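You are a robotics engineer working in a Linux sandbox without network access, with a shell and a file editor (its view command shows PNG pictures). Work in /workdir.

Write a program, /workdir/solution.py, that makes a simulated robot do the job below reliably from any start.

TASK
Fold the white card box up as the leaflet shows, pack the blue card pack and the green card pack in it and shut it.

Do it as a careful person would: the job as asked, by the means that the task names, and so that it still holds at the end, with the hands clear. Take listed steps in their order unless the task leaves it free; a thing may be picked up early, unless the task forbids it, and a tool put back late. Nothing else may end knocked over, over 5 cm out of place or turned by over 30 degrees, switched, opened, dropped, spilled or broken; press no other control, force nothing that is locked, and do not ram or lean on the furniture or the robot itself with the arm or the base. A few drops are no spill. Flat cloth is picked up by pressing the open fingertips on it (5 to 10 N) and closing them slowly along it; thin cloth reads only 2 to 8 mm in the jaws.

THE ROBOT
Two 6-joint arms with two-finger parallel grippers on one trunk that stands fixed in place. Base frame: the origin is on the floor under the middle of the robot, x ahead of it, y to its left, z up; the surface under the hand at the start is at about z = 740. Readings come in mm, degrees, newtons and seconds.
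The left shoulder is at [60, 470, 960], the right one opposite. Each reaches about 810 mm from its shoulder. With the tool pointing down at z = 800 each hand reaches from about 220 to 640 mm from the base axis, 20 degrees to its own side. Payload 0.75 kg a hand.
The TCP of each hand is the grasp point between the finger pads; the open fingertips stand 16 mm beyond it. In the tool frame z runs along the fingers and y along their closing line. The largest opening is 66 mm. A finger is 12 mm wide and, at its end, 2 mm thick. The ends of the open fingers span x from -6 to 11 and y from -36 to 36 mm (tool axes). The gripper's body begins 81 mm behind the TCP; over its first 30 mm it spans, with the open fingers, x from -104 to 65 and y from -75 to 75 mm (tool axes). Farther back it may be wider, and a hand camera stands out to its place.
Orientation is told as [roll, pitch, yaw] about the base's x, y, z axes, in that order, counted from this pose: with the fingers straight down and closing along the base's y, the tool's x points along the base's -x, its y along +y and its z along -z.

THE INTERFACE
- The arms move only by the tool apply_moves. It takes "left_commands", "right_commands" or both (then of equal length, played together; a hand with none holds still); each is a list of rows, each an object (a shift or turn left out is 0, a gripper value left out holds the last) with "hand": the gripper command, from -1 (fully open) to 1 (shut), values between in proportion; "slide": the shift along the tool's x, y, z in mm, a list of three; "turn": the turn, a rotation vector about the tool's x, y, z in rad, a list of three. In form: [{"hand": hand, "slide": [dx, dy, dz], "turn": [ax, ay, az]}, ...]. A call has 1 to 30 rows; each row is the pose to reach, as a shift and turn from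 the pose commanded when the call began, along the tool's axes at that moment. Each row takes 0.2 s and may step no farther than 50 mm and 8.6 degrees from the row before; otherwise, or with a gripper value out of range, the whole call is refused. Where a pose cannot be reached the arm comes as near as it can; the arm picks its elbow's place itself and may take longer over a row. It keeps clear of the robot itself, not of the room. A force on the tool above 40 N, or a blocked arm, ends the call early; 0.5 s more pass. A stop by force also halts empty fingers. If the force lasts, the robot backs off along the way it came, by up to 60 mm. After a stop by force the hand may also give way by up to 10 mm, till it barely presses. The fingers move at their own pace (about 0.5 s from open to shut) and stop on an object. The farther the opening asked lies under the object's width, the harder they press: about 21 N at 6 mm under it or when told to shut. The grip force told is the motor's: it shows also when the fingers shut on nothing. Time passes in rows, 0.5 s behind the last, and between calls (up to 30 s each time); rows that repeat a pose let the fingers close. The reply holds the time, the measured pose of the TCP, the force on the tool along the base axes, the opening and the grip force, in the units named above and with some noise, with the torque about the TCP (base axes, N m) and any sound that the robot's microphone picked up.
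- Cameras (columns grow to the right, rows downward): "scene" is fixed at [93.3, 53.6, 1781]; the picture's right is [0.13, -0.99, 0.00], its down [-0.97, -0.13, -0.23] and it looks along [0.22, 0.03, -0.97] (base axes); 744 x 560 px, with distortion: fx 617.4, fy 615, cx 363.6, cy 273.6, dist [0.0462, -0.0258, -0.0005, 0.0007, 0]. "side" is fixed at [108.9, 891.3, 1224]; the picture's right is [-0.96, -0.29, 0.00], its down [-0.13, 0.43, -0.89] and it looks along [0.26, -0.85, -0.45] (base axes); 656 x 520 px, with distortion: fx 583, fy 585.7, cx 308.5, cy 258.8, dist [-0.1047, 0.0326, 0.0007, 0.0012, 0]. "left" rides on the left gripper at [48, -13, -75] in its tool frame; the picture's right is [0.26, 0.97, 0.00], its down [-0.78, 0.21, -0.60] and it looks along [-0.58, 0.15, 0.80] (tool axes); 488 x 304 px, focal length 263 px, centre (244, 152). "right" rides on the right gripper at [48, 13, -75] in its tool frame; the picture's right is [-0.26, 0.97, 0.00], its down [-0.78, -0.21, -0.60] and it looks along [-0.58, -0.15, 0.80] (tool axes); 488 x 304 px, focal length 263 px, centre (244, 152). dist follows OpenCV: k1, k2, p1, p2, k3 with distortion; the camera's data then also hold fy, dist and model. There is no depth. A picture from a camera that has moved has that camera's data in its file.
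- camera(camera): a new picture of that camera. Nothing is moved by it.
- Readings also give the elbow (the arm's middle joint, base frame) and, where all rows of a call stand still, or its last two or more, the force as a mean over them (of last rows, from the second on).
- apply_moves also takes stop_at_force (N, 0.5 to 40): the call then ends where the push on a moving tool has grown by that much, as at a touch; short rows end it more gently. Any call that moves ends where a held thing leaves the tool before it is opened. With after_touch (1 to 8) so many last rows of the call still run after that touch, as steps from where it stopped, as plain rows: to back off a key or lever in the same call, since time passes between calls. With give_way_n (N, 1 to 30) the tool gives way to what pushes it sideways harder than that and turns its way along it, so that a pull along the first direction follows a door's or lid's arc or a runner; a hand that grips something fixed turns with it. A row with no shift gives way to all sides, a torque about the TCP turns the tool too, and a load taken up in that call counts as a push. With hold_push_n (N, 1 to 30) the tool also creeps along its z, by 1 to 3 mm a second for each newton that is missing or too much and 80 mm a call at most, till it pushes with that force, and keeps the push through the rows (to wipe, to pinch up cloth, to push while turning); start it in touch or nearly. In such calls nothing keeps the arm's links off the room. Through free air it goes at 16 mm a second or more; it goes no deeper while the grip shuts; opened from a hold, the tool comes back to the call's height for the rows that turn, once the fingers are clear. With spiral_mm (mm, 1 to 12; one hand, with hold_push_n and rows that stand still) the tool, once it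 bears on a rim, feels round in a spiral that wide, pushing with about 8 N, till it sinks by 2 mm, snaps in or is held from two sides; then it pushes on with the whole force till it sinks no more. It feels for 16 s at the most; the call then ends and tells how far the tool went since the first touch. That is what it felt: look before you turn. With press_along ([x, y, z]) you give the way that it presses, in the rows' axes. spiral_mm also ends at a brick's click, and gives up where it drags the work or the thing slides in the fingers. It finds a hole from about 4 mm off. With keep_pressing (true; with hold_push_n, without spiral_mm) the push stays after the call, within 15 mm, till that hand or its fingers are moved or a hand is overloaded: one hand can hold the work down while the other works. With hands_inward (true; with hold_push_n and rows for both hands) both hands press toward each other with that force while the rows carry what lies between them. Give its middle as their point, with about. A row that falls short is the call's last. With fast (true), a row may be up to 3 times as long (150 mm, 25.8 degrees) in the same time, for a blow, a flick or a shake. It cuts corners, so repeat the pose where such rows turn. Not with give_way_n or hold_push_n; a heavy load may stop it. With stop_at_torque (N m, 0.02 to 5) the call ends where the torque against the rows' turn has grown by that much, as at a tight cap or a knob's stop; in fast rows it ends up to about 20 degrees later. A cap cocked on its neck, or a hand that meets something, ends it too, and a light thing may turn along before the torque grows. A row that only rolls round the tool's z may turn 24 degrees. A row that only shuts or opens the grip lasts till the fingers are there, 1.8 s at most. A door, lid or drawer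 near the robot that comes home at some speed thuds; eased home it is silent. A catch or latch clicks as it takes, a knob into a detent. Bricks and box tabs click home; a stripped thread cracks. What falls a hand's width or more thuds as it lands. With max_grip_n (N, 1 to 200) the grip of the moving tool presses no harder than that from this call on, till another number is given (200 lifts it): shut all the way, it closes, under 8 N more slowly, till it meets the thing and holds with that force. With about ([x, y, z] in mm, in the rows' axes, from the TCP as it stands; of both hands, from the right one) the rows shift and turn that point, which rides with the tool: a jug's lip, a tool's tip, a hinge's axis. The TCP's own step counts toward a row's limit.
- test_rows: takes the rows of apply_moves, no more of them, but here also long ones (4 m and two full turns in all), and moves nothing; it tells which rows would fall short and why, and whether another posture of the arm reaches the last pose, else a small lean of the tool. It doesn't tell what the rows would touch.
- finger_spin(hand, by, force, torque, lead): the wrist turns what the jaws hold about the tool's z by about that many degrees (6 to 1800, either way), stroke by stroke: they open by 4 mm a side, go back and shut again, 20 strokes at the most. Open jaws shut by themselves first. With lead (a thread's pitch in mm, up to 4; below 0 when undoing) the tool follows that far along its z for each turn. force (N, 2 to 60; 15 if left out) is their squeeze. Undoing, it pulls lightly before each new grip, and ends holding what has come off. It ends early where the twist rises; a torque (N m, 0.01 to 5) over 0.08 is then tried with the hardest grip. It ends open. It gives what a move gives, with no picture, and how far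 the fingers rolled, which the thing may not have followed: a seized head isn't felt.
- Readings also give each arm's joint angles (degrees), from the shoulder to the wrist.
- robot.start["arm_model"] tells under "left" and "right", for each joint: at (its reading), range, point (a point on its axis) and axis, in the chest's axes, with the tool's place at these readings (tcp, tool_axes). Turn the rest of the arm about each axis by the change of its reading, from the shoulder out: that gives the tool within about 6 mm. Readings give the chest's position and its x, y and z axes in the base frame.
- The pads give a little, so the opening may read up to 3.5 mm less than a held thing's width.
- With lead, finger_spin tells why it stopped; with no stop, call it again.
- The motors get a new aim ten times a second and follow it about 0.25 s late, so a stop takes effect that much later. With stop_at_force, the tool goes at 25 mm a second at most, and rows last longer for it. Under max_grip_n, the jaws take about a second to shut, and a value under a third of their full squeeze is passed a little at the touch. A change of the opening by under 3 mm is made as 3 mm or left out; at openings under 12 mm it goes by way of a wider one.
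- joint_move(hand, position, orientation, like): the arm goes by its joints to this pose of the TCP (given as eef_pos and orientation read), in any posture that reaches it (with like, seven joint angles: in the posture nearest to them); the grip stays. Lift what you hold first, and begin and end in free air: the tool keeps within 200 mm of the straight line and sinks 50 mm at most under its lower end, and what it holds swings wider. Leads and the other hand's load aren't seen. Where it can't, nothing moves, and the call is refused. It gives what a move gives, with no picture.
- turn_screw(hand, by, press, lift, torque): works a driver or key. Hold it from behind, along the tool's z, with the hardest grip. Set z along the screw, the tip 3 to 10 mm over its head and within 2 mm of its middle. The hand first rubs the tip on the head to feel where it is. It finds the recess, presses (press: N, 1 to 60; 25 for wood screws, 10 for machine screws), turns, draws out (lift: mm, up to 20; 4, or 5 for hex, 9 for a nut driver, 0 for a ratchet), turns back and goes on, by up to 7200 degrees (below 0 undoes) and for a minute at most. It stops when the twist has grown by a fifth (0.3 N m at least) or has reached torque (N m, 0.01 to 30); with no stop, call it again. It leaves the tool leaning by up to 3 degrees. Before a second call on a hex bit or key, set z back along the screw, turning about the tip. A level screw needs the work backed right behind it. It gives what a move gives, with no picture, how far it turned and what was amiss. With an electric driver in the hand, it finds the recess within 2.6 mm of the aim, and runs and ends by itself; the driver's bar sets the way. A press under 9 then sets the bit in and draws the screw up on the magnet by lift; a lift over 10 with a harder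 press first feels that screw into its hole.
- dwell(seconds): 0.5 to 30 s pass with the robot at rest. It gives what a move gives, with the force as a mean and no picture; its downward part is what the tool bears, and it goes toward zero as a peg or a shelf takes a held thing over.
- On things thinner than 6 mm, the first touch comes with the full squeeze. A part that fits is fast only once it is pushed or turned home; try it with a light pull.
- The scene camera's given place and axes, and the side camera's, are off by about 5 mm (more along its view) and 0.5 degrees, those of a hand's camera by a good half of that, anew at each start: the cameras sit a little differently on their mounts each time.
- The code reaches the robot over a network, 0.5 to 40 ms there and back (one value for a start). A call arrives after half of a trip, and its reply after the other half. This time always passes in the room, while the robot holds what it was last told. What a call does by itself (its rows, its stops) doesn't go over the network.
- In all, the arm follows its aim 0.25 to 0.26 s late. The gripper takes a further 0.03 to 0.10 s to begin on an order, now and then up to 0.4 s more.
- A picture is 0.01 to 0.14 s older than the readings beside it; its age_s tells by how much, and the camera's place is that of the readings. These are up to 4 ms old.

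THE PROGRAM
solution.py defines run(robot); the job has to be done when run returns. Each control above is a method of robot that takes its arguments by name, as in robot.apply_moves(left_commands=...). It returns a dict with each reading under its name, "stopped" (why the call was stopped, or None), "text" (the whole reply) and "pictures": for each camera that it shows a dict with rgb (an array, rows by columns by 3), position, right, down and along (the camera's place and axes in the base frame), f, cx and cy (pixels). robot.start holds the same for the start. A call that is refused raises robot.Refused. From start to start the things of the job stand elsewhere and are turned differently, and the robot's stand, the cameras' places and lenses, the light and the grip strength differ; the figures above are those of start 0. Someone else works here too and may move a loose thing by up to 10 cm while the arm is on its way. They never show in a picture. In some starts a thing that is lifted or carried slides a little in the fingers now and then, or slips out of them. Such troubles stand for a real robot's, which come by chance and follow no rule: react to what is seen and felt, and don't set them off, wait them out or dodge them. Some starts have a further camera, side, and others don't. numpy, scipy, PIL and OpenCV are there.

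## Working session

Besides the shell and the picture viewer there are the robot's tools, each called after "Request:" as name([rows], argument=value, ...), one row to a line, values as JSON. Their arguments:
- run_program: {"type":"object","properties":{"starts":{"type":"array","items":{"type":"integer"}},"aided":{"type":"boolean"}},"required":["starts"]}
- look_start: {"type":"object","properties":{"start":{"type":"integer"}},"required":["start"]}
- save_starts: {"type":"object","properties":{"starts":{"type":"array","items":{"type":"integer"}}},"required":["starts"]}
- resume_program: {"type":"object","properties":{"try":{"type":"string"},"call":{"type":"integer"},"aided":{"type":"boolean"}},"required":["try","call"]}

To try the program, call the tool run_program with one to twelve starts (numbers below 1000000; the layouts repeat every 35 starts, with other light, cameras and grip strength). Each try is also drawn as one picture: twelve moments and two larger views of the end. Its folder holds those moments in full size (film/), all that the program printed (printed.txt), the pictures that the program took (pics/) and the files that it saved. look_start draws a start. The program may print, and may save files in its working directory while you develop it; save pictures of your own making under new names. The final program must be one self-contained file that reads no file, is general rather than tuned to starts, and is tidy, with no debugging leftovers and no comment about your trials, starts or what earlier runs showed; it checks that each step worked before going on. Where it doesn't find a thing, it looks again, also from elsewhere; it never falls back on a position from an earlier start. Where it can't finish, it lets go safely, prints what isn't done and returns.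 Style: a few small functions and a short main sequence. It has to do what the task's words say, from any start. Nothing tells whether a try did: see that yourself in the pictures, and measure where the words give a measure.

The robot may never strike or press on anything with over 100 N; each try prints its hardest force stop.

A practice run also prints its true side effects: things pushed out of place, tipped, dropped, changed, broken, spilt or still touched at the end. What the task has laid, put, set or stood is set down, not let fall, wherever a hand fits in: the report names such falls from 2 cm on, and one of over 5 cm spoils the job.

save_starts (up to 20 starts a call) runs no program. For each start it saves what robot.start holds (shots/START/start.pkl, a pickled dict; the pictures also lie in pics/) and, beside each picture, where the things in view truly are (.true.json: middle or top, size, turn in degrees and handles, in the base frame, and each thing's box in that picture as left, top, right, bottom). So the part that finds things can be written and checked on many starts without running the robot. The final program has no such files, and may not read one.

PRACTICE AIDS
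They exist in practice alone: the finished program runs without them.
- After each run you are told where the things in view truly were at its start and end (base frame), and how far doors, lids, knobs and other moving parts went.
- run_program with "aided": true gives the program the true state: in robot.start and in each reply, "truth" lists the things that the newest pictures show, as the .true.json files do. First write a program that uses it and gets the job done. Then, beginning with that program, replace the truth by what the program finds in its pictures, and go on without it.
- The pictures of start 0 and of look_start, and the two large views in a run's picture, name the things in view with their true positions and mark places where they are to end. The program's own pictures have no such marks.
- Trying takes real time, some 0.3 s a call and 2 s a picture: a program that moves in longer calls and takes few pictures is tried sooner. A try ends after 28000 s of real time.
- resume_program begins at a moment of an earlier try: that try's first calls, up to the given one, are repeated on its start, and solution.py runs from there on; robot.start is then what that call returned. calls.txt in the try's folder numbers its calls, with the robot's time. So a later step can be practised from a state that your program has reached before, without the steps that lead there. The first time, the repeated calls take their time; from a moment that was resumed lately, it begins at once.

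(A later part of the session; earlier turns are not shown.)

Request:
run_program(starts=[55,35,39,41,44,47,48,50], aided=true)

```text
start 55: the program ran to its end; ended at 1069 s after 379 calls; force stops 0; side effects: none; picture: runs/053_start55/film.png
truly, at the start (base frame, mm): white card box middle [296.0, 84.0, 741.0], turned -30.0 degrees; blue card pack middle [486.0, -157.0, 748.0], turned -69.0 degrees; white card box inside top [297.0, 85.0, 743.0], turned -30.0 degrees; green card pack middle [349.0, 510.0, 748.0], turned -92.0 degrees; white card box front wall middle [244.0, -5.0, 741.0], turned to -0.0 degrees (shut 90.0, open 0.0); white card box wall top middle [227.0, -33.0, 741.0], turned to -0.0 degrees (shut 90.0, open 0.0); white card box right front ear middle [345.0, -61.0, 741.0], turned to -0.0 degrees (shut 90.0, open 0.0); white card box inner wall middle [211.0, -61.0, 741.0], turned to -0.0 degrees (shut 90.0, open 0.0); white card box right side middle [396.0, 26.0, 741.0], turned to -0.0 degrees (shut 90.0, open 0.0); white card box left front ear middle [146.0, 56.0, 741.0], turned to -0.0 degrees (shut 90.0, open 0.0); white card box lid flap middle [444.0, 338.0, 741.0], turned to 0.0 degrees (shut 90.0, open 0.0); white card box lid middle [397.0, 258.0, 741.0], turned to -0.0 degrees (shut 90.0, open 0.0); white card box left lid wing middle [309.0, 313.0, 741.0], turned to 0.0 degrees (shut 90.0, open 0.0); white card box left side middle [196.0, 142.0, 741.0], turned to -0.0 degrees (shut 90.0, open 0.0); white card box back wall middle [348.0, 173.0, 741.0], turned to -0.0 degrees (shut 90.0, open 0.0); white card box right back ear middle [446.0, 112.0, 741.0], turned to 0.0 degrees (shut 90.0, open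 0.0)
truly, at the end (base frame, mm): white card box middle [348.0, -16.0, 741.0], turned -1.0 degrees; blue card pack middle [384.0, -12.0, 751.0], turned -90.0 degrees; white card box inside top [348.0, -14.0, 743.0], turned -1.0 degrees; green card pack middle [316.0, -8.0, 751.0], turned -90.0 degrees; corner carton middle [660.0, -405.0, 762.0], turned -94.0 degrees; wax tin middle [660.0, -300.0, 767.0], turned -79.0 degrees; chalk tub middle [740.0, 580.0, 777.0], turned -96.0 degrees; white card box wall top middle [348.0, -87.0, 799.0], turned to 92.7 degrees (shut 90.0, open 0.0); white card box front wall middle [348.0, -91.0, 771.0], turned to 89.5 degrees (shut 90.0, open 0.0); white card box right front ear middle [405.0, -88.0, 771.0], turned to 89.6 degrees (shut 90.0, open 0.0); white card box inner wall middle [348.0, -83.0, 771.0], turned to 86.6 degrees (shut 90.0, open 0.0); white card box lid flap middle [348.0, -79.0, 776.0], turned to 88.1 degrees (shut 90.0, open 0.0); paste tub middle [760.0, -400.0, 777.0], turned -82.0 degrees; white card box left front ear middle [290.0, -86.0, 771.0], turned to 89.6 degrees (shut 90.0, open 0.0); staple carton middle [660.0, -190.0, 762.0], turned -103.0 degrees
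truly, parts that move: white card box front wall turns from 90 (shut) to 0 (open) degrees: -0 at the start, -0 to 90.7 on the way, 89.5 at the end; white card box wall top turns from 90 (shut) to 0 (open) degrees: -0 at the start, -0.1 to 93.5 on the way, 92.7 at the end; white card box right front ear turns from 90 (shut) to 0 (open) degrees: -0 at the start, -8.2 to 169.4 on the way, 89.6 at the end; white card box inner wall turns from 90 (shut) to 0 (open) degrees: -0 at the start, -0 to 111.1 on the way, 86.6 at the end; white card box right side turns from 90 (shut) to 0 (open) degrees: -0 at the start, -0 to 138.7 on the way, 89.5 at the end; white card box left front ear turns from 90 (shut) to 0 (open) degrees: -0 at the start, -4.4 to 172 on the way, 89.6 at the end; white card box lid flap turns from 90 (shut) to 0 (open) degrees: 0 at the start, 0 to 120.3 on the way, 88.1 at the end; white card box lid turns from 90 (shut) to 0 (open) degrees: -0 at the start, -2.2 to 91.2 on the way, 91.2 at the end

start 35: the program ran to its end; ended at 1093 s after 387 calls; force stops 0; side effects: none; picture: runs/053_start35/film.png
truly, at the start (base frame, mm): white card box middle [316.0, 9.0, 741.0], turned -10.0 degrees; blue card pack middle [341.0, -277.0, 748.0], turned 79.0 degrees; white card box inside top [316.0, 11.0, 743.0], turned -10.0 degrees; green card pack middle [415.0, 431.0, 748.0], turned -54.0 degrees; white card box lid middle [349.0, 208.0, 741.0], turned to -0.0 degrees (shut 90.0, open 0.0); white card box lid flap middle [365.0, 300.0, 741.0], turned to 0.0 degrees (shut 90.0, open 0.0); white card box left lid wing middle [247.0, 228.0, 741.0], turned to 0.0 degrees (shut 90.0, open 0.0); white card box back wall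 middle [333.0, 111.0, 741.0], turned to -0.0 degrees (shut 90.0, open 0.0); white card box right lid wing middle [452.0, 194.0, 741.0], turned to 0.0 degrees (shut 90.0, open 0.0); white card box left back ear middle [218.0, 127.0, 741.0], turned to 0.0 degrees (shut 90.0, open 0.0); white card box front wall middle [298.0, -93.0, 741.0], turned to -0.0 degrees (shut 90.0, open 0.0); white card box right back ear middle [446.0, 89.0, 741.0], turned to 0.0 degrees (shut 90.0, open 0.0); white card box wall top middle [293.0, -125.0, 741.0], turned to -0.0 degrees (shut 90.0, open 0.0); leaflet middle [614.0, 183.0, 873.0], turned -92.0 degrees; white card box inner wall middle [288.0, -156.0, 741.0], turned to -0.0 degrees (shut 90.0, open 0.0); white card box left front ear middle [185.0, -70.0, 741.0], turned to -0.0 degrees (shut 90.0, open 0.0)
truly, at the end (base frame, mm): white card box middle [347.0, -8.0, 741.0], turned 2.0 degrees; blue card pack middle [388.0, -2.0, 751.0], turned 92.0 degrees; white card box inside top [347.0, -6.0, 743.0], turned 2.0 degrees; green card pack middle [316.0, -1.0, 751.0], turned -88.0 degrees; corner carton middle [660.0, -455.0, 762.0], turned -94.0 degrees; wax tin middle [660.0, -350.0, 767.0], turned -79.0 degrees; staple carton middle [660.0, -240.0, 762.0], turned -103.0 degrees; chalk tub middle [740.0, 530.0, 777.0], turned -96.0 degrees; white card box wall top middle [349.0, -79.0, 799.0], turned to 93.2 degrees (shut 90.0, open 0.0); paste tub middle [760.0, -450.0, 777.0], turned -82.0 degrees; white card box front wall middle [349.0, -82.0, 771.0], turned to 89.5 degrees (shut 90.0, open 0.0); white card box right front ear middle [406.0, -77.0, 771.0], turned to 89.6 degrees (shut 90.0, open 0.0); white card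 box inner wall middle [349.0, -75.0, 770.0], turned to 86.1 degrees (shut 90.0, open 0.0); white card box lid flap middle [349.0, -71.0, 778.0], turned to 88.9 degrees (shut 90.0, open 0.0); white card box left front ear middle [292.0, -81.0, 771.0], turned to 89.6 degrees (shut 90.0, open 0.0); leaflet middle [614.0, 183.0, 873.0], turned -92.0 degrees
truly, parts that move: white card box lid turns from 90 (shut) to 0 (open) degrees: -0 at the start, -2.1 to 90.1 on the way, 90.1 at the end; white card box lid flap turns from 90 (shut) to 0 (open) degrees: 0 at the start, 0 to 120.4 on the way, 88.9 at the end; white card box left lid wing turns from 90 (shut) to 0 (open) degrees: 0 at the start, 0 to 148.4 on the way, 88.2 at the end; white card box back wall turns from 90 (shut) to 0 (open) degrees: -0 at the start, -0.3 to 90.5 on the way, 89.8 at the end; white card box right lid wing turns from 90 (shut) to 0 (open) degrees: 0 at the start, 0 to 150.3 on the way, 89.4 at the end; white card box left back ear turns from 90 (shut) to 0 (open) degrees: 0 at the start, -4.7 to 172 on the way, 93.7 at the end; white card box front wall turns from 90 (shut) to 0 (open) degrees: -0 at the start, -0 to 90.6 on the way, 89.5 at the end; white card box right back ear turns from 90 (shut) to 0 (open) degrees: 0 at the start, -5.4 to 172 on the way, 93.1 at the end

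start 39: the program ran to its end; ended at 1052 s after 369 calls; force stops 0; side effects: none; picture: runs/053_start39/film.png
truly, at the start (base frame, mm): white card box middle [298.0, 87.0, 741.0], turned 30.0 degrees; blue card pack middle [405.0, -247.0, 748.0], turned -69.0 degrees; white card box inside top [298.0, 89.0, 743.0], turned 30.0 degrees; green card pack middle [494.0, 533.0, 748.0], turned -120.0 degrees; white card box wall top middle [366.0, -30.0, 741.0], turned to -0.0 degrees (shut 90.0, open 0.0); white card box inner wall middle [382.0, -58.0, 741.0], turned to -0.0 degrees (shut 90.0, open 0.0); white card box front wall middle [350.0, -2.0, 741.0], turned to -0.0 degrees (shut 90.0, open 0.0); white card box left front ear middle [248.0, -57.0, 741.0], turned to -0.0 degrees (shut 90.0, open 0.0); white card box right front ear middle [448.0, 58.0, 741.0], turned to -0.0 degrees (shut 90.0, open 0.0); white card box left side middle [198.0, 29.0, 741.0], turned to 0.0 degrees (shut 90.0, open 0.0); white card box right side middle [399.0, 145.0, 741.0], turned to -0.0 degrees (shut 90.0, open 0.0); white card box right back ear middle [348.0, 232.0, 741.0], turned to 0.0 degrees (shut 90.0, open 0.0); white card box right lid wing middle [286.0, 316.0, 741.0], turned to 0.0 degrees (shut 90.0, open 0.0); white card box back wall middle [247.0, 177.0, 741.0], turned to -0.0 degrees (shut 90.0, open 0.0); white card box lid middle [198.0, 261.0, 741.0], turned to -0.0 degrees (shut 90.0, open 0.0); white card box left back ear middle [148.0, 116.0, 741.0], turned to 0.0 degrees (shut 90.0, open 0.0)
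truly, at the end (base frame, mm): white card box middle [350.0, -14.0, 741.0], turned 1.0 degrees; blue card pack middle [392.0, -6.0, 751.0], turned -90.0 degrees; white card box inside top [350.0, -13.0, 743.0], turned 1.0 degrees; green card pack middle [319.0, -8.0, 751.0], turned -88.0 degrees; corner carton middle [660.0, -405.0, 762.0], turned -94.0 degrees; wax tin middle [660.0, -300.0, 767.0], turned -79.0 degrees; leaflet middle [658.0, 261.0, 873.0], turned -88.0 degrees; chalk tub middle [740.0, 580.0, 777.0], turned -96.0 degrees; white card box wall top middle [352.0, -85.0, 799.0], turned to 90.9 degrees (shut 90.0, open 0.0); white card box front wall middle [352.0, -89.0, 771.0], turned to 89.5 degrees (shut 90.0, open 0.0); paste tub middle [760.0, -400.0, 777.0], turned -82.0 degrees; white card box right front ear middle [409.0, -84.0, 771.0], turned to 89.6 degrees (shut 90.0, open 0.0); white card box inner wall middle [351.0, -82.0, 771.0], turned to 88.4 degrees (shut 90.0, open 0.0); white card box lid flap middle [351.0, -77.0, 777.0], turned to 88.3 degrees (shut 90.0, open 0.0); white card box left front ear middle [294.0, -86.0, 771.0], turned to 89.6 degrees (shut 90.0, open 0.0); staple carton middle [660.0, -190.0, 762.0], turned -103.0 degrees
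truly, parts that move: white card box wall top turns from 90 (shut) to 0 (open) degrees: -0 at the start, -0.1 to 91.6 on the way, 90.9 at the end; white card box inner wall turns from 90 (shut) to 0 (open) degrees: -0 at the start, -0 to 109.6 on the way, 88.4 at the end; white card box front wall turns from 90 (shut) to 0 (open) degrees: -0 at the start, -0 to 90.7 on the way, 89.5 at the end; white card box left front ear turns from 90 (shut) to 0 (open) degrees: -0 at the start, -6.4 to 172 on the way, 89.6 at the end; white card box right front ear turns from 90 (shut) to 0 (open) degrees: -0 at the start, -7.2 to 172 on the way, 89.6 at the end; white card box left side turns from 90 (shut) to 0 (open) degrees: 0 at the start, 0 to 137.9 on the way, 89.3 at the end; white card box right side turns from 90 (shut) to 0 (open) degrees: -0 at the start, -0 to 138.2 on the way, 89.3 at the end; white card box right back ear turns from 90 (shut) to 0 (open) degrees: 0 at the start, -7.1 to 172 on the way, 93 at the end

start 41: the program ran to its end; ended at 1061 s after 393 calls; force stops 0; side effects: none; picture: runs/053_start41/film.png
truly, at the start (base frame, mm): white card box middle [336.0, 133.0, 741.0], turned -12.0 degrees; blue card pack middle [360.0, -253.0, 748.0], turned 1.0 degrees; white card box inside top [336.0, 134.0, 743.0], turned -12.0 degrees; green card pack middle [512.0, 471.0, 748.0], turned -119.0 degrees; white card box lid middle [377.0, 330.0, 741.0], turned to -0.0 degrees (shut 90.0, open 0.0); white card box left lid wing middle [276.0, 354.0, 741.0], turned to 0.0 degrees (shut 90.0, open 0.0); white card box back wall middle [357.0, 234.0, 741.0], turned to -0.0 degrees (shut 90.0, open 0.0); white card box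 lid flap middle [396.0, 421.0, 741.0], turned to 0.0 degrees (shut 90.0, open 0.0); white card box left back ear middle [243.0, 254.0, 741.0], turned to 0.0 degrees (shut 90.0, open 0.0); white card box right lid wing middle [479.0, 312.0, 741.0], turned to 0.0 degrees (shut 90.0, open 0.0); white card box inner wall middle [301.0, -31.0, 741.0], turned to -0.0 degrees (shut 90.0, open 0.0); white card box wall top middle [308.0, 0.0, 741.0], turned to -0.0 degrees (shut 90.0, open 0.0); white card box front wall middle [315.0, 31.0, 741.0], turned to -0.0 degrees (shut 90.0, open 0.0); white card box right back ear middle [469.0, 207.0, 741.0], turned to 0.0 degrees (shut 90.0, open 0.0); white card box left front ear middle [202.0, 58.0, 741.0], turned to -0.0 degrees (shut 90.0, open 0.0); white card box left side middle [222.0, 156.0, 741.0], turned to -0.0 degrees (shut 90.0, open 0.0)
truly, at the end (base frame, mm): white card box middle [355.0, -10.0, 741.0], turned 0.0 degrees; green card pack middle [323.0, 0.0, 751.0], turned -90.0 degrees; corner carton middle [660.0, -455.0, 762.0], turned -94.0 degrees; wax tin middle [660.0, -350.0, 767.0], turned -79.0 degrees; chalk tub middle [740.0, 530.0, 777.0], turned -96.0 degrees; staple carton middle [660.0, -240.0, 762.0], turned -103.0 degrees; white card box wall top middle [355.0, -81.0, 799.0], turned to 93.7 degrees (shut 90.0, open 0.0); paste tub middle [760.0, -450.0, 777.0], turned -82.0 degrees; white card box front wall middle [355.0, -84.0, 771.0], turned to 89.5 degrees (shut 90.0, open 0.0); white card box inner wall middle [355.0, -77.0, 770.0], turned to 85.5 degrees (shut 90.0, open 0.0); white card box lid flap middle [355.0, -72.0, 776.0], turned to 87.9 degrees (shut 90.0, open 0.0); eyelet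 carton middle [760.0, -340.0, 762.0], turned -88.0 degrees
truly, parts that move: white card box lid turns from 90 (shut) to 0 (open) degrees: -0 at the start, -2.1 to 90.8 on the way, 90.8 at the end; white card box left lid wing turns from 90 (shut) to 0 (open) degrees: 0 at the start, 0 to 148.6 on the way, 88.4 at the end; white card box back wall turns from 90 (shut) to 0 (open) degrees: -0 at the start, -1 to 90.5 on the way, 89 at the end; white card box lid flap turns from 90 (shut) to 0 (open) degrees: 0 at the start, 0 to 117.9 on the way, 87.9 at the end; white card box left back ear turns from 90 (shut) to 0 (open) degrees: 0 at the start, -6.5 to 172 on the way, 94.1 at the end; white card box right lid wing turns from 90 (shut) to 0 (open) degrees: 0 at the start, 0 to 148.2 on the way, 88.2 at the end; white card box inner wall turns from 90 (shut) to 0 (open) degrees: -0 at the start, -0 to 110.1 on the way, 85.5 at the end; white card box wall top turns from 90 (shut) to 0 (open) degrees: -0 at the start, -0.2 to 95.5 on the way, 93.7 at the end

start 44: the program ran to its end; ended at 1137 s after 424 calls; force stops 0; side effects: none; picture: runs/053_start44/film.png
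truly, at the start (base frame, mm): white card box middle [407.0, 65.0, 741.0], turned 24.0 degrees; blue card pack middle [333.0, -348.0, 748.0], turned 171.0 degrees; white card box inside top [407.0, 66.0, 743.0], turned 24.0 degrees; green card pack middle [505.0, 493.0, 748.0], turned 100.0 degrees; white card box left front ear middle [342.0, -74.0, 741.0], turned to -0.0 degrees (shut 90.0, open 0.0); white card box left side middle [302.0, 18.0, 741.0], turned to -0.0 degrees (shut 90.0, open 0.0); white card box front wall middle [449.0, -30.0, 741.0], turned to -0.0 degrees (shut 90.0, open 0.0); white card box wall top middle [462.0, -59.0, 741.0], turned to -0.0 degrees (shut 90.0, open 0.0); white card box inner wall middle [475.0, -89.0, 741.0], turned to -0.0 degrees (shut 90.0, open 0.0); white card box back wall middle [365.0, 159.0, 741.0], turned to -0.0 degrees (shut 90.0, open 0.0); white card box left back ear middle [261.0, 109.0, 741.0], turned to 0.0 degrees (shut 90.0, open 0.0); white card box lid middle [326.0, 249.0, 741.0], turned to -0.0 degrees (shut 90.0, open 0.0); white card box left lid wing middle [229.0, 210.0, 741.0], turned to 0.0 degrees (shut 90.0, open 0.0); white card box right back ear middle [472.0, 203.0, 741.0], turned to 0.0 degrees (shut 90.0, open 0.0); white card box right lid wing middle [419.0, 294.0, 741.0], turned to 0.0 degrees (shut 90.0, open 0.0); white card box lid flap middle [288.0, 334.0, 741.0], turned to 0.0 degrees (shut 90.0, open 0.0)
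truly, at the end (base frame, mm): green card pack middle [319.0, -8.0, 751.0], turned 92.0 degrees; white card box wall top middle [353.0, -82.0, 799.0], turned to 93.7 degrees (shut 90.0, open 0.0); white card box front wall middle [353.0, -86.0, 771.0], turned to 89.5 degrees (shut 90.0, open 0.0); corner carton middle [760.0, -455.0, 762.0], turned -94.0 degrees; white card box inner wall middle [353.0, -78.0, 770.0], turned to 85.6 degrees (shut 90.0, open 0.0); white card box lid flap middle [352.0, -74.0, 775.0], turned to 88.2 degrees (shut 90.0, open 0.0); wax tin middle [760.0, -350.0, 767.0], turned -79.0 degrees
truly, parts that move: white card box left front ear turns from 90 (shut) to 0 (open) degrees: -0 at the start, -13.7 to 172 on the way, 89.6 at the end; white card box left side turns from 90 (shut) to 0 (open) degrees: -0 at the start, -0 to 141.4 on the way, 89.7 at the end; white card box front wall turns from 90 (shut) to 0 (open) degrees: -0 at the start, -0 to 90.5 on the way, 89.5 at the end; white card box wall top turns from 90 (shut) to 0 (open) degrees: -0 at the start, -0.1 to 96.6 on the way, 93.7 at the end; white card box inner wall turns from 90 (shut) to 0 (open) degrees: -0 at the start, -0.1 to 111.3 on the way, 85.6 at the end; white card box back wall turns from 90 (shut) to 0 (open) degrees: -0 at the start, -0.2 to 90.7 on the way, 89.4 at the end; white card box left back ear turns from 90 (shut) to 0 (open) degrees: 0 at the start, -13.7 to 172 on the way, 96 at the end; white card box lid turns from 90 (shut) to 0 (open) degrees: -0 at the start, -2.1 to 90.7 on the way, 90.7 at the end

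start 47: the program ran to its end; ended at 1323 s after 507 calls; force stops 1, the hardest at 40 N; side effects: none; picture: runs/053_start47/film.png
truly, at the start (base frame, mm): white card box middle [338.0, 7.0, 741.0], turned 16.0 degrees; blue card pack middle [333.0, -359.0, 748.0], turned -56.0 degrees; white card box inside top [338.0, 9.0, 743.0], turned 16.0 degrees; green card pack middle [340.0, 435.0, 748.0], turned -60.0 degrees; white card box wall top middle [376.0, -123.0, 741.0], turned to -0.0 degrees (shut 90.0, open 0.0); white card box front wall middle [367.0, -92.0, 741.0], turned to -0.0 degrees (shut 90.0, open 0.0); white card box inner wall middle [385.0, -154.0, 741.0], turned to -0.0 degrees (shut 90.0, open 0.0); white card box left front ear middle [256.0, -122.0, 741.0], turned to -0.0 degrees (shut 90.0, open 0.0); white card box right lid wing middle [380.0, 233.0, 741.0], turned to 0.0 degrees (shut 90.0, open 0.0); white card box lid middle [281.0, 200.0, 741.0], turned to -0.0 degrees (shut 90.0, open 0.0); white card box right back ear middle [421.0, 136.0, 741.0], turned to 0.0 degrees (shut 90.0, open 0.0); white card box left side middle [227.0, -26.0, 741.0], turned to -0.0 degrees (shut 90.0, open 0.0); white card box lid flap middle [255.0, 290.0, 741.0], turned to 0.0 degrees (shut 90.0, open 0.0); white card box back wall middle [309.0, 106.0, 741.0], turned to -0.0 degrees (shut 90.0, open 0.0); white card box right front ear middle [477.0, -56.0, 741.0], turned to -0.0 degrees (shut 90.0, open 0.0); white card box right side middle [449.0, 40.0, 741.0], turned to -0.0 degrees (shut 90.0, open 0.0)
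truly, at the end (base frame, mm): white card box middle [418.0, -191.0, 741.0], turned 2.0 degrees; blue card pack middle [453.0, -185.0, 751.0], turned 92.0 degrees; white card box inside top [418.0, -190.0, 743.0], turned 2.0 degrees; green card pack middle [382.0, -190.0, 751.0], turned -88.0 degrees; white card box wall top middle [421.0, -262.0, 799.0], turned to 92.8 degrees (shut 90.0, open 0.0); white card box front wall middle [421.0, -266.0, 771.0], turned to 89.5 degrees (shut 90.0, open 0.0); white card box inner wall middle [421.0, -259.0, 771.0], turned to 86.5 degrees (shut 90.0, open 0.0); white card box left side middle [332.0, -195.0, 771.0], turned to 89.5 degrees (shut 90.0, open 0.0); white card box lid flap middle [416.0, -133.0, 932.0], turned to 50.4 degrees (shut 90.0, open 0.0); white card box right side middle [505.0, -188.0, 771.0], turned to 89.6 degrees (shut 90.0, open 0.0); white card box left lid wing middle [330.0, -121.0, 852.0], turned to 82.0 degrees (shut 90.0, open 0.0); corner carton middle [710.0, -455.0, 762.0], turned -94.0 degrees; white card box right lid wing middle [496.0, -115.0, 852.0], turned to 92.3 degrees (shut 90.0, open 0.0); wax tin middle [710.0, -350.0, 767.0], turned -79.0 degrees; white card box lid middle [414.0, -96.0, 854.0], turned to 52.1 degrees (shut 90.0, open 0.0); white card box left back ear middle [358.0, -125.0, 771.0], turned to 94.0 degrees (shut 90.0, open 0.0)
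truly, parts that move: white card box wall top turns from 90 (shut) to 0 (open) degrees: -0 at the start, -0.1 to 94.1 on the way, 92.8 at the end; white card box front wall turns from 90 (shut) to 0 (open) degrees: -0 at the start, -0 to 90.6 on the way, 89.5 at the end; white card box inner wall turns from 90 (shut) to 0 (open) degrees: -0 at the start, -0 to 110.6 on the way, 86.5 at the end; white card box left front ear turns from 90 (shut) to 0 (open) degrees: -0 at the start, -6.1 to 172 on the way, 89.6 at the end; white card box right lid wing turns from 90 (shut) to 0 (open) degrees: 0 at the start, 0 to 156 on the way, 92.3 at the end; white card box lid turns from 90 (shut) to 0 (open) degrees: -0 at the start, -2.2 to 86.4 on the way, 52.1 at the end; white card box right back ear turns from 90 (shut) to 0 (open) degrees: 0 at the start, -2.9 to 172 on the way, 91.9 at the end; white card box left side turns from 90 (shut) to 0 (open) degrees: -0 at the start, -0 to 137.7 on the way, 89.5 at the end

start 48: the program ran to its end; ended at 1108 s after 423 calls; force stops 0; side effects: none; picture: runs/053_start48/film.png
truly, at the start (base frame, mm): white card box middle [324.0, 11.0, 741.0], turned 24.0 degrees; blue card pack middle [380.0, -256.0, 748.0], turned -120.0 degrees; white card box inside top [323.0, 12.0, 743.0], turned 24.0 degrees; green card pack middle [404.0, 546.0, 748.0], turned 104.0 degrees; white card box right lid wing middle [336.0, 240.0, 741.0], turned to 0.0 degrees (shut 90.0, open 0.0); white card box right back ear middle [389.0, 149.0, 741.0], turned to 0.0 degrees (shut 90.0, open 0.0); white card box lid middle [242.0, 195.0, 741.0], turned to -0.0 degrees (shut 90.0, open 0.0); white card box right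 side middle [429.0, 57.0, 741.0], turned to -0.0 degrees (shut 90.0, open 0.0); white card box left side middle [218.0, -36.0, 741.0], turned to -0.0 degrees (shut 90.0, open 0.0); white card box back wall middle [282.0, 105.0, 741.0], turned to -0.0 degrees (shut 90.0, open 0.0); white card box left front ear middle [258.0, -128.0, 741.0], turned to -0.0 degrees (shut 90.0, open 0.0); white card box front wall middle [365.0, -84.0, 741.0], turned to -0.0 degrees (shut 90.0, open 0.0); white card box lid flap middle [204.0, 280.0, 741.0], turned to -0.0 degrees (shut 90.0, open 0.0); white card box wall top middle [378.0, -114.0, 741.0], turned to -0.0 degrees (shut 90.0, open 0.0); white card box inner wall middle [391.0, -143.0, 741.0], turned to -0.0 degrees (shut 90.0, open 0.0); white card box left back ear middle [177.0, 55.0, 741.0], turned to 0.0 degrees (shut 90.0, open 0.0)
truly, at the end (base frame, mm): green card pack middle [320.0, -5.0, 751.0], turned 91.0 degrees; corner carton middle [660.0, -455.0, 762.0], turned -94.0 degrees; wax tin middle [660.0, -350.0, 767.0], turned -79.0 degrees; chalk tub middle [740.0, 530.0, 777.0], turned -96.0 degrees; staple carton middle [660.0, -240.0, 762.0], turned -103.0 degrees; white card box wall top middle [353.0, -81.0, 799.0], turned to 93.9 degrees (shut 90.0, open 0.0); white card box front wall middle [353.0, -84.0, 771.0], turned to 89.5 degrees (shut 90.0, open 0.0); paste tub middle [760.0, -450.0, 777.0], turned -82.0 degrees; white card box inner wall middle [353.0, -77.0, 770.0], turned to 85.4 degrees (shut 90.0, open 0.0); white card box lid flap middle [353.0, -73.0, 775.0], turned to 87.8 degrees (shut 90.0, open 0.0); eyelet carton middle [760.0, -340.0, 762.0], turned -88.0 degrees
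truly, parts that move: white card box right lid wing turns from 90 (shut) to 0 (open) degrees: 0 at the start, 0 to 150.8 on the way, 90 at the end; white card box right back ear turns from 90 (shut) to 0 (open) degrees: 0 at the start, -6.8 to 172 on the way, 92.1 at the end; white card box lid turns from 90 (shut) to 0 (open) degrees: -0 at the start, -2.2 to 91.9 on the way, 91.9 at the end; white card box right side turns from 90 (shut) to 0 (open) degrees: -0 at the start, -0 to 138.1 on the way, 89.7 at the end; white card box left side turns from 90 (shut) to 0 (open) degrees: -0 at the start, -0 to 138 on the way, 89.7 at the end; white card box back wall turns from 90 (shut) to 0 (open) degrees: -0 at the start, -1.1 to 90.5 on the way, 88.1 at the end; white card box left front ear turns from 90 (shut) to 0 (open) degrees: -0 at the start, -6.7 to 172 on the way, 89.6 at the end; white card box front wall turns from 90 (shut) to 0 (open) degrees: -0 at the start, -0 to 90.6 on the way, 89.5 at the end

start 50: the program ran to its end; ended at 1092 s after 409 calls; force stops 0; side effects: none; picture: runs/053_start50/film.png
truly, at the start (base frame, mm): white card box middle [282.0, 93.0, 741.0], turned -25.0 degrees; blue card pack middle [356.0, -289.0, 748.0], turned -82.0 degrees; white card box inside top [283.0, 94.0, 743.0], turned -25.0 degrees; green card pack middle [402.0, 470.0, 748.0], turned 3.0 degrees; white card box lid middle [366.0, 276.0, 741.0], turned to -0.0 degrees (shut 90.0, open 0.0); white card box left lid wing middle [273.0, 322.0, 741.0], turned to 0.0 degrees (shut 90.0, open 0.0); white card box lid flap middle [405.0, 360.0, 741.0], turned to 0.0 degrees (shut 90.0, open 0.0); white card box right front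 ear middle [345.0, -46.0, 741.0], turned to -0.0 degrees (shut 90.0, open 0.0); white card box front wall middle [239.0, -1.0, 741.0], turned to -0.0 degrees (shut 90.0, open 0.0); white card box wall top middle [226.0, -30.0, 741.0], turned to -0.0 degrees (shut 90.0, open 0.0); white card box back wall middle [325.0, 187.0, 741.0], turned to -0.0 degrees (shut 90.0, open 0.0); white card box inner wall middle [212.0, -59.0, 741.0], turned to -0.0 degrees (shut 90.0, open 0.0); white card box right lid wing middle [462.0, 235.0, 741.0], turned to 0.0 degrees (shut 90.0, open 0.0); white card box left back ear middle [219.0, 232.0, 741.0], turned to 0.0 degrees (shut 90.0, open 0.0); white card box right side middle [387.0, 44.0, 741.0], turned to -0.0 degrees (shut 90.0, open 0.0); white card box right back ear middle [429.0, 136.0, 741.0], turned to 0.0 degrees (shut 90.0, open 0.0)
truly, at the end (base frame, mm): green card pack middle [322.0, -4.0, 751.0], turned -89.0 degrees; corner carton middle [660.0, -455.0, 762.0], turned -94.0 degrees; wax tin middle [660.0, -350.0, 767.0], turned -79.0 degrees; staple carton middle [660.0, -240.0, 762.0], turned -103.0 degrees; chalk tub middle [740.0, 530.0, 777.0], turned -96.0 degrees; paste tub middle [760.0, -450.0, 777.0], turned -82.0 degrees; white card box wall top middle [355.0, -81.0, 799.0], turned to 94.1 degrees (shut 90.0, open 0.0); white card box front wall middle [355.0, -84.0, 771.0], turned to 89.5 degrees (shut 90.0, open 0.0); white card box inner wall middle [355.0, -77.0, 770.0], turned to 85.2 degrees (shut 90.0, open 0.0); white card box lid flap middle [355.0, -72.0, 774.0], turned to 87.5 degrees (shut 90.0, open 0.0); eyelet carton middle [760.0, -340.0, 762.0], turned -88.0 degrees
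truly, parts that move: white card box lid turns from 90 (shut) to 0 (open) degrees: -0 at the start, -2.2 to 91.7 on the way, 91.7 at the end; white card box left lid wing turns from 90 (shut) to 0 (open) degrees: 0 at the start, 0 to 150.8 on the way, 89.7 at the end; white card box lid flap turns from 90 (shut) to 0 (open) degrees: 0 at the start, 0 to 117.1 on the way, 87.5 at the end; white card box right front ear turns from 90 (shut) to 0 (open) degrees: -0 at the start, -5.9 to 170.8 on the way, 89.6 at the end; white card box front wall turns from 90 (shut) to 0 (open) degrees: -0 at the start, -0 to 90.7 on the way, 89.5 at the end; white card box wall top turns from 90 (shut) to 0 (open) degrees: -0 at the start, -0.1 to 96.8 on the way, 94.1 at the end; white card box back wall turns from 90 (shut) to 0 (open) degrees: -0 at the start, -0.1 to 90.5 on the way, 88.3 at the end; white card box inner wall turns from 90 (shut) to 0 (open) degrees: -0 at the start, -0 to 110.8 on the way, 85.2 at the end
```

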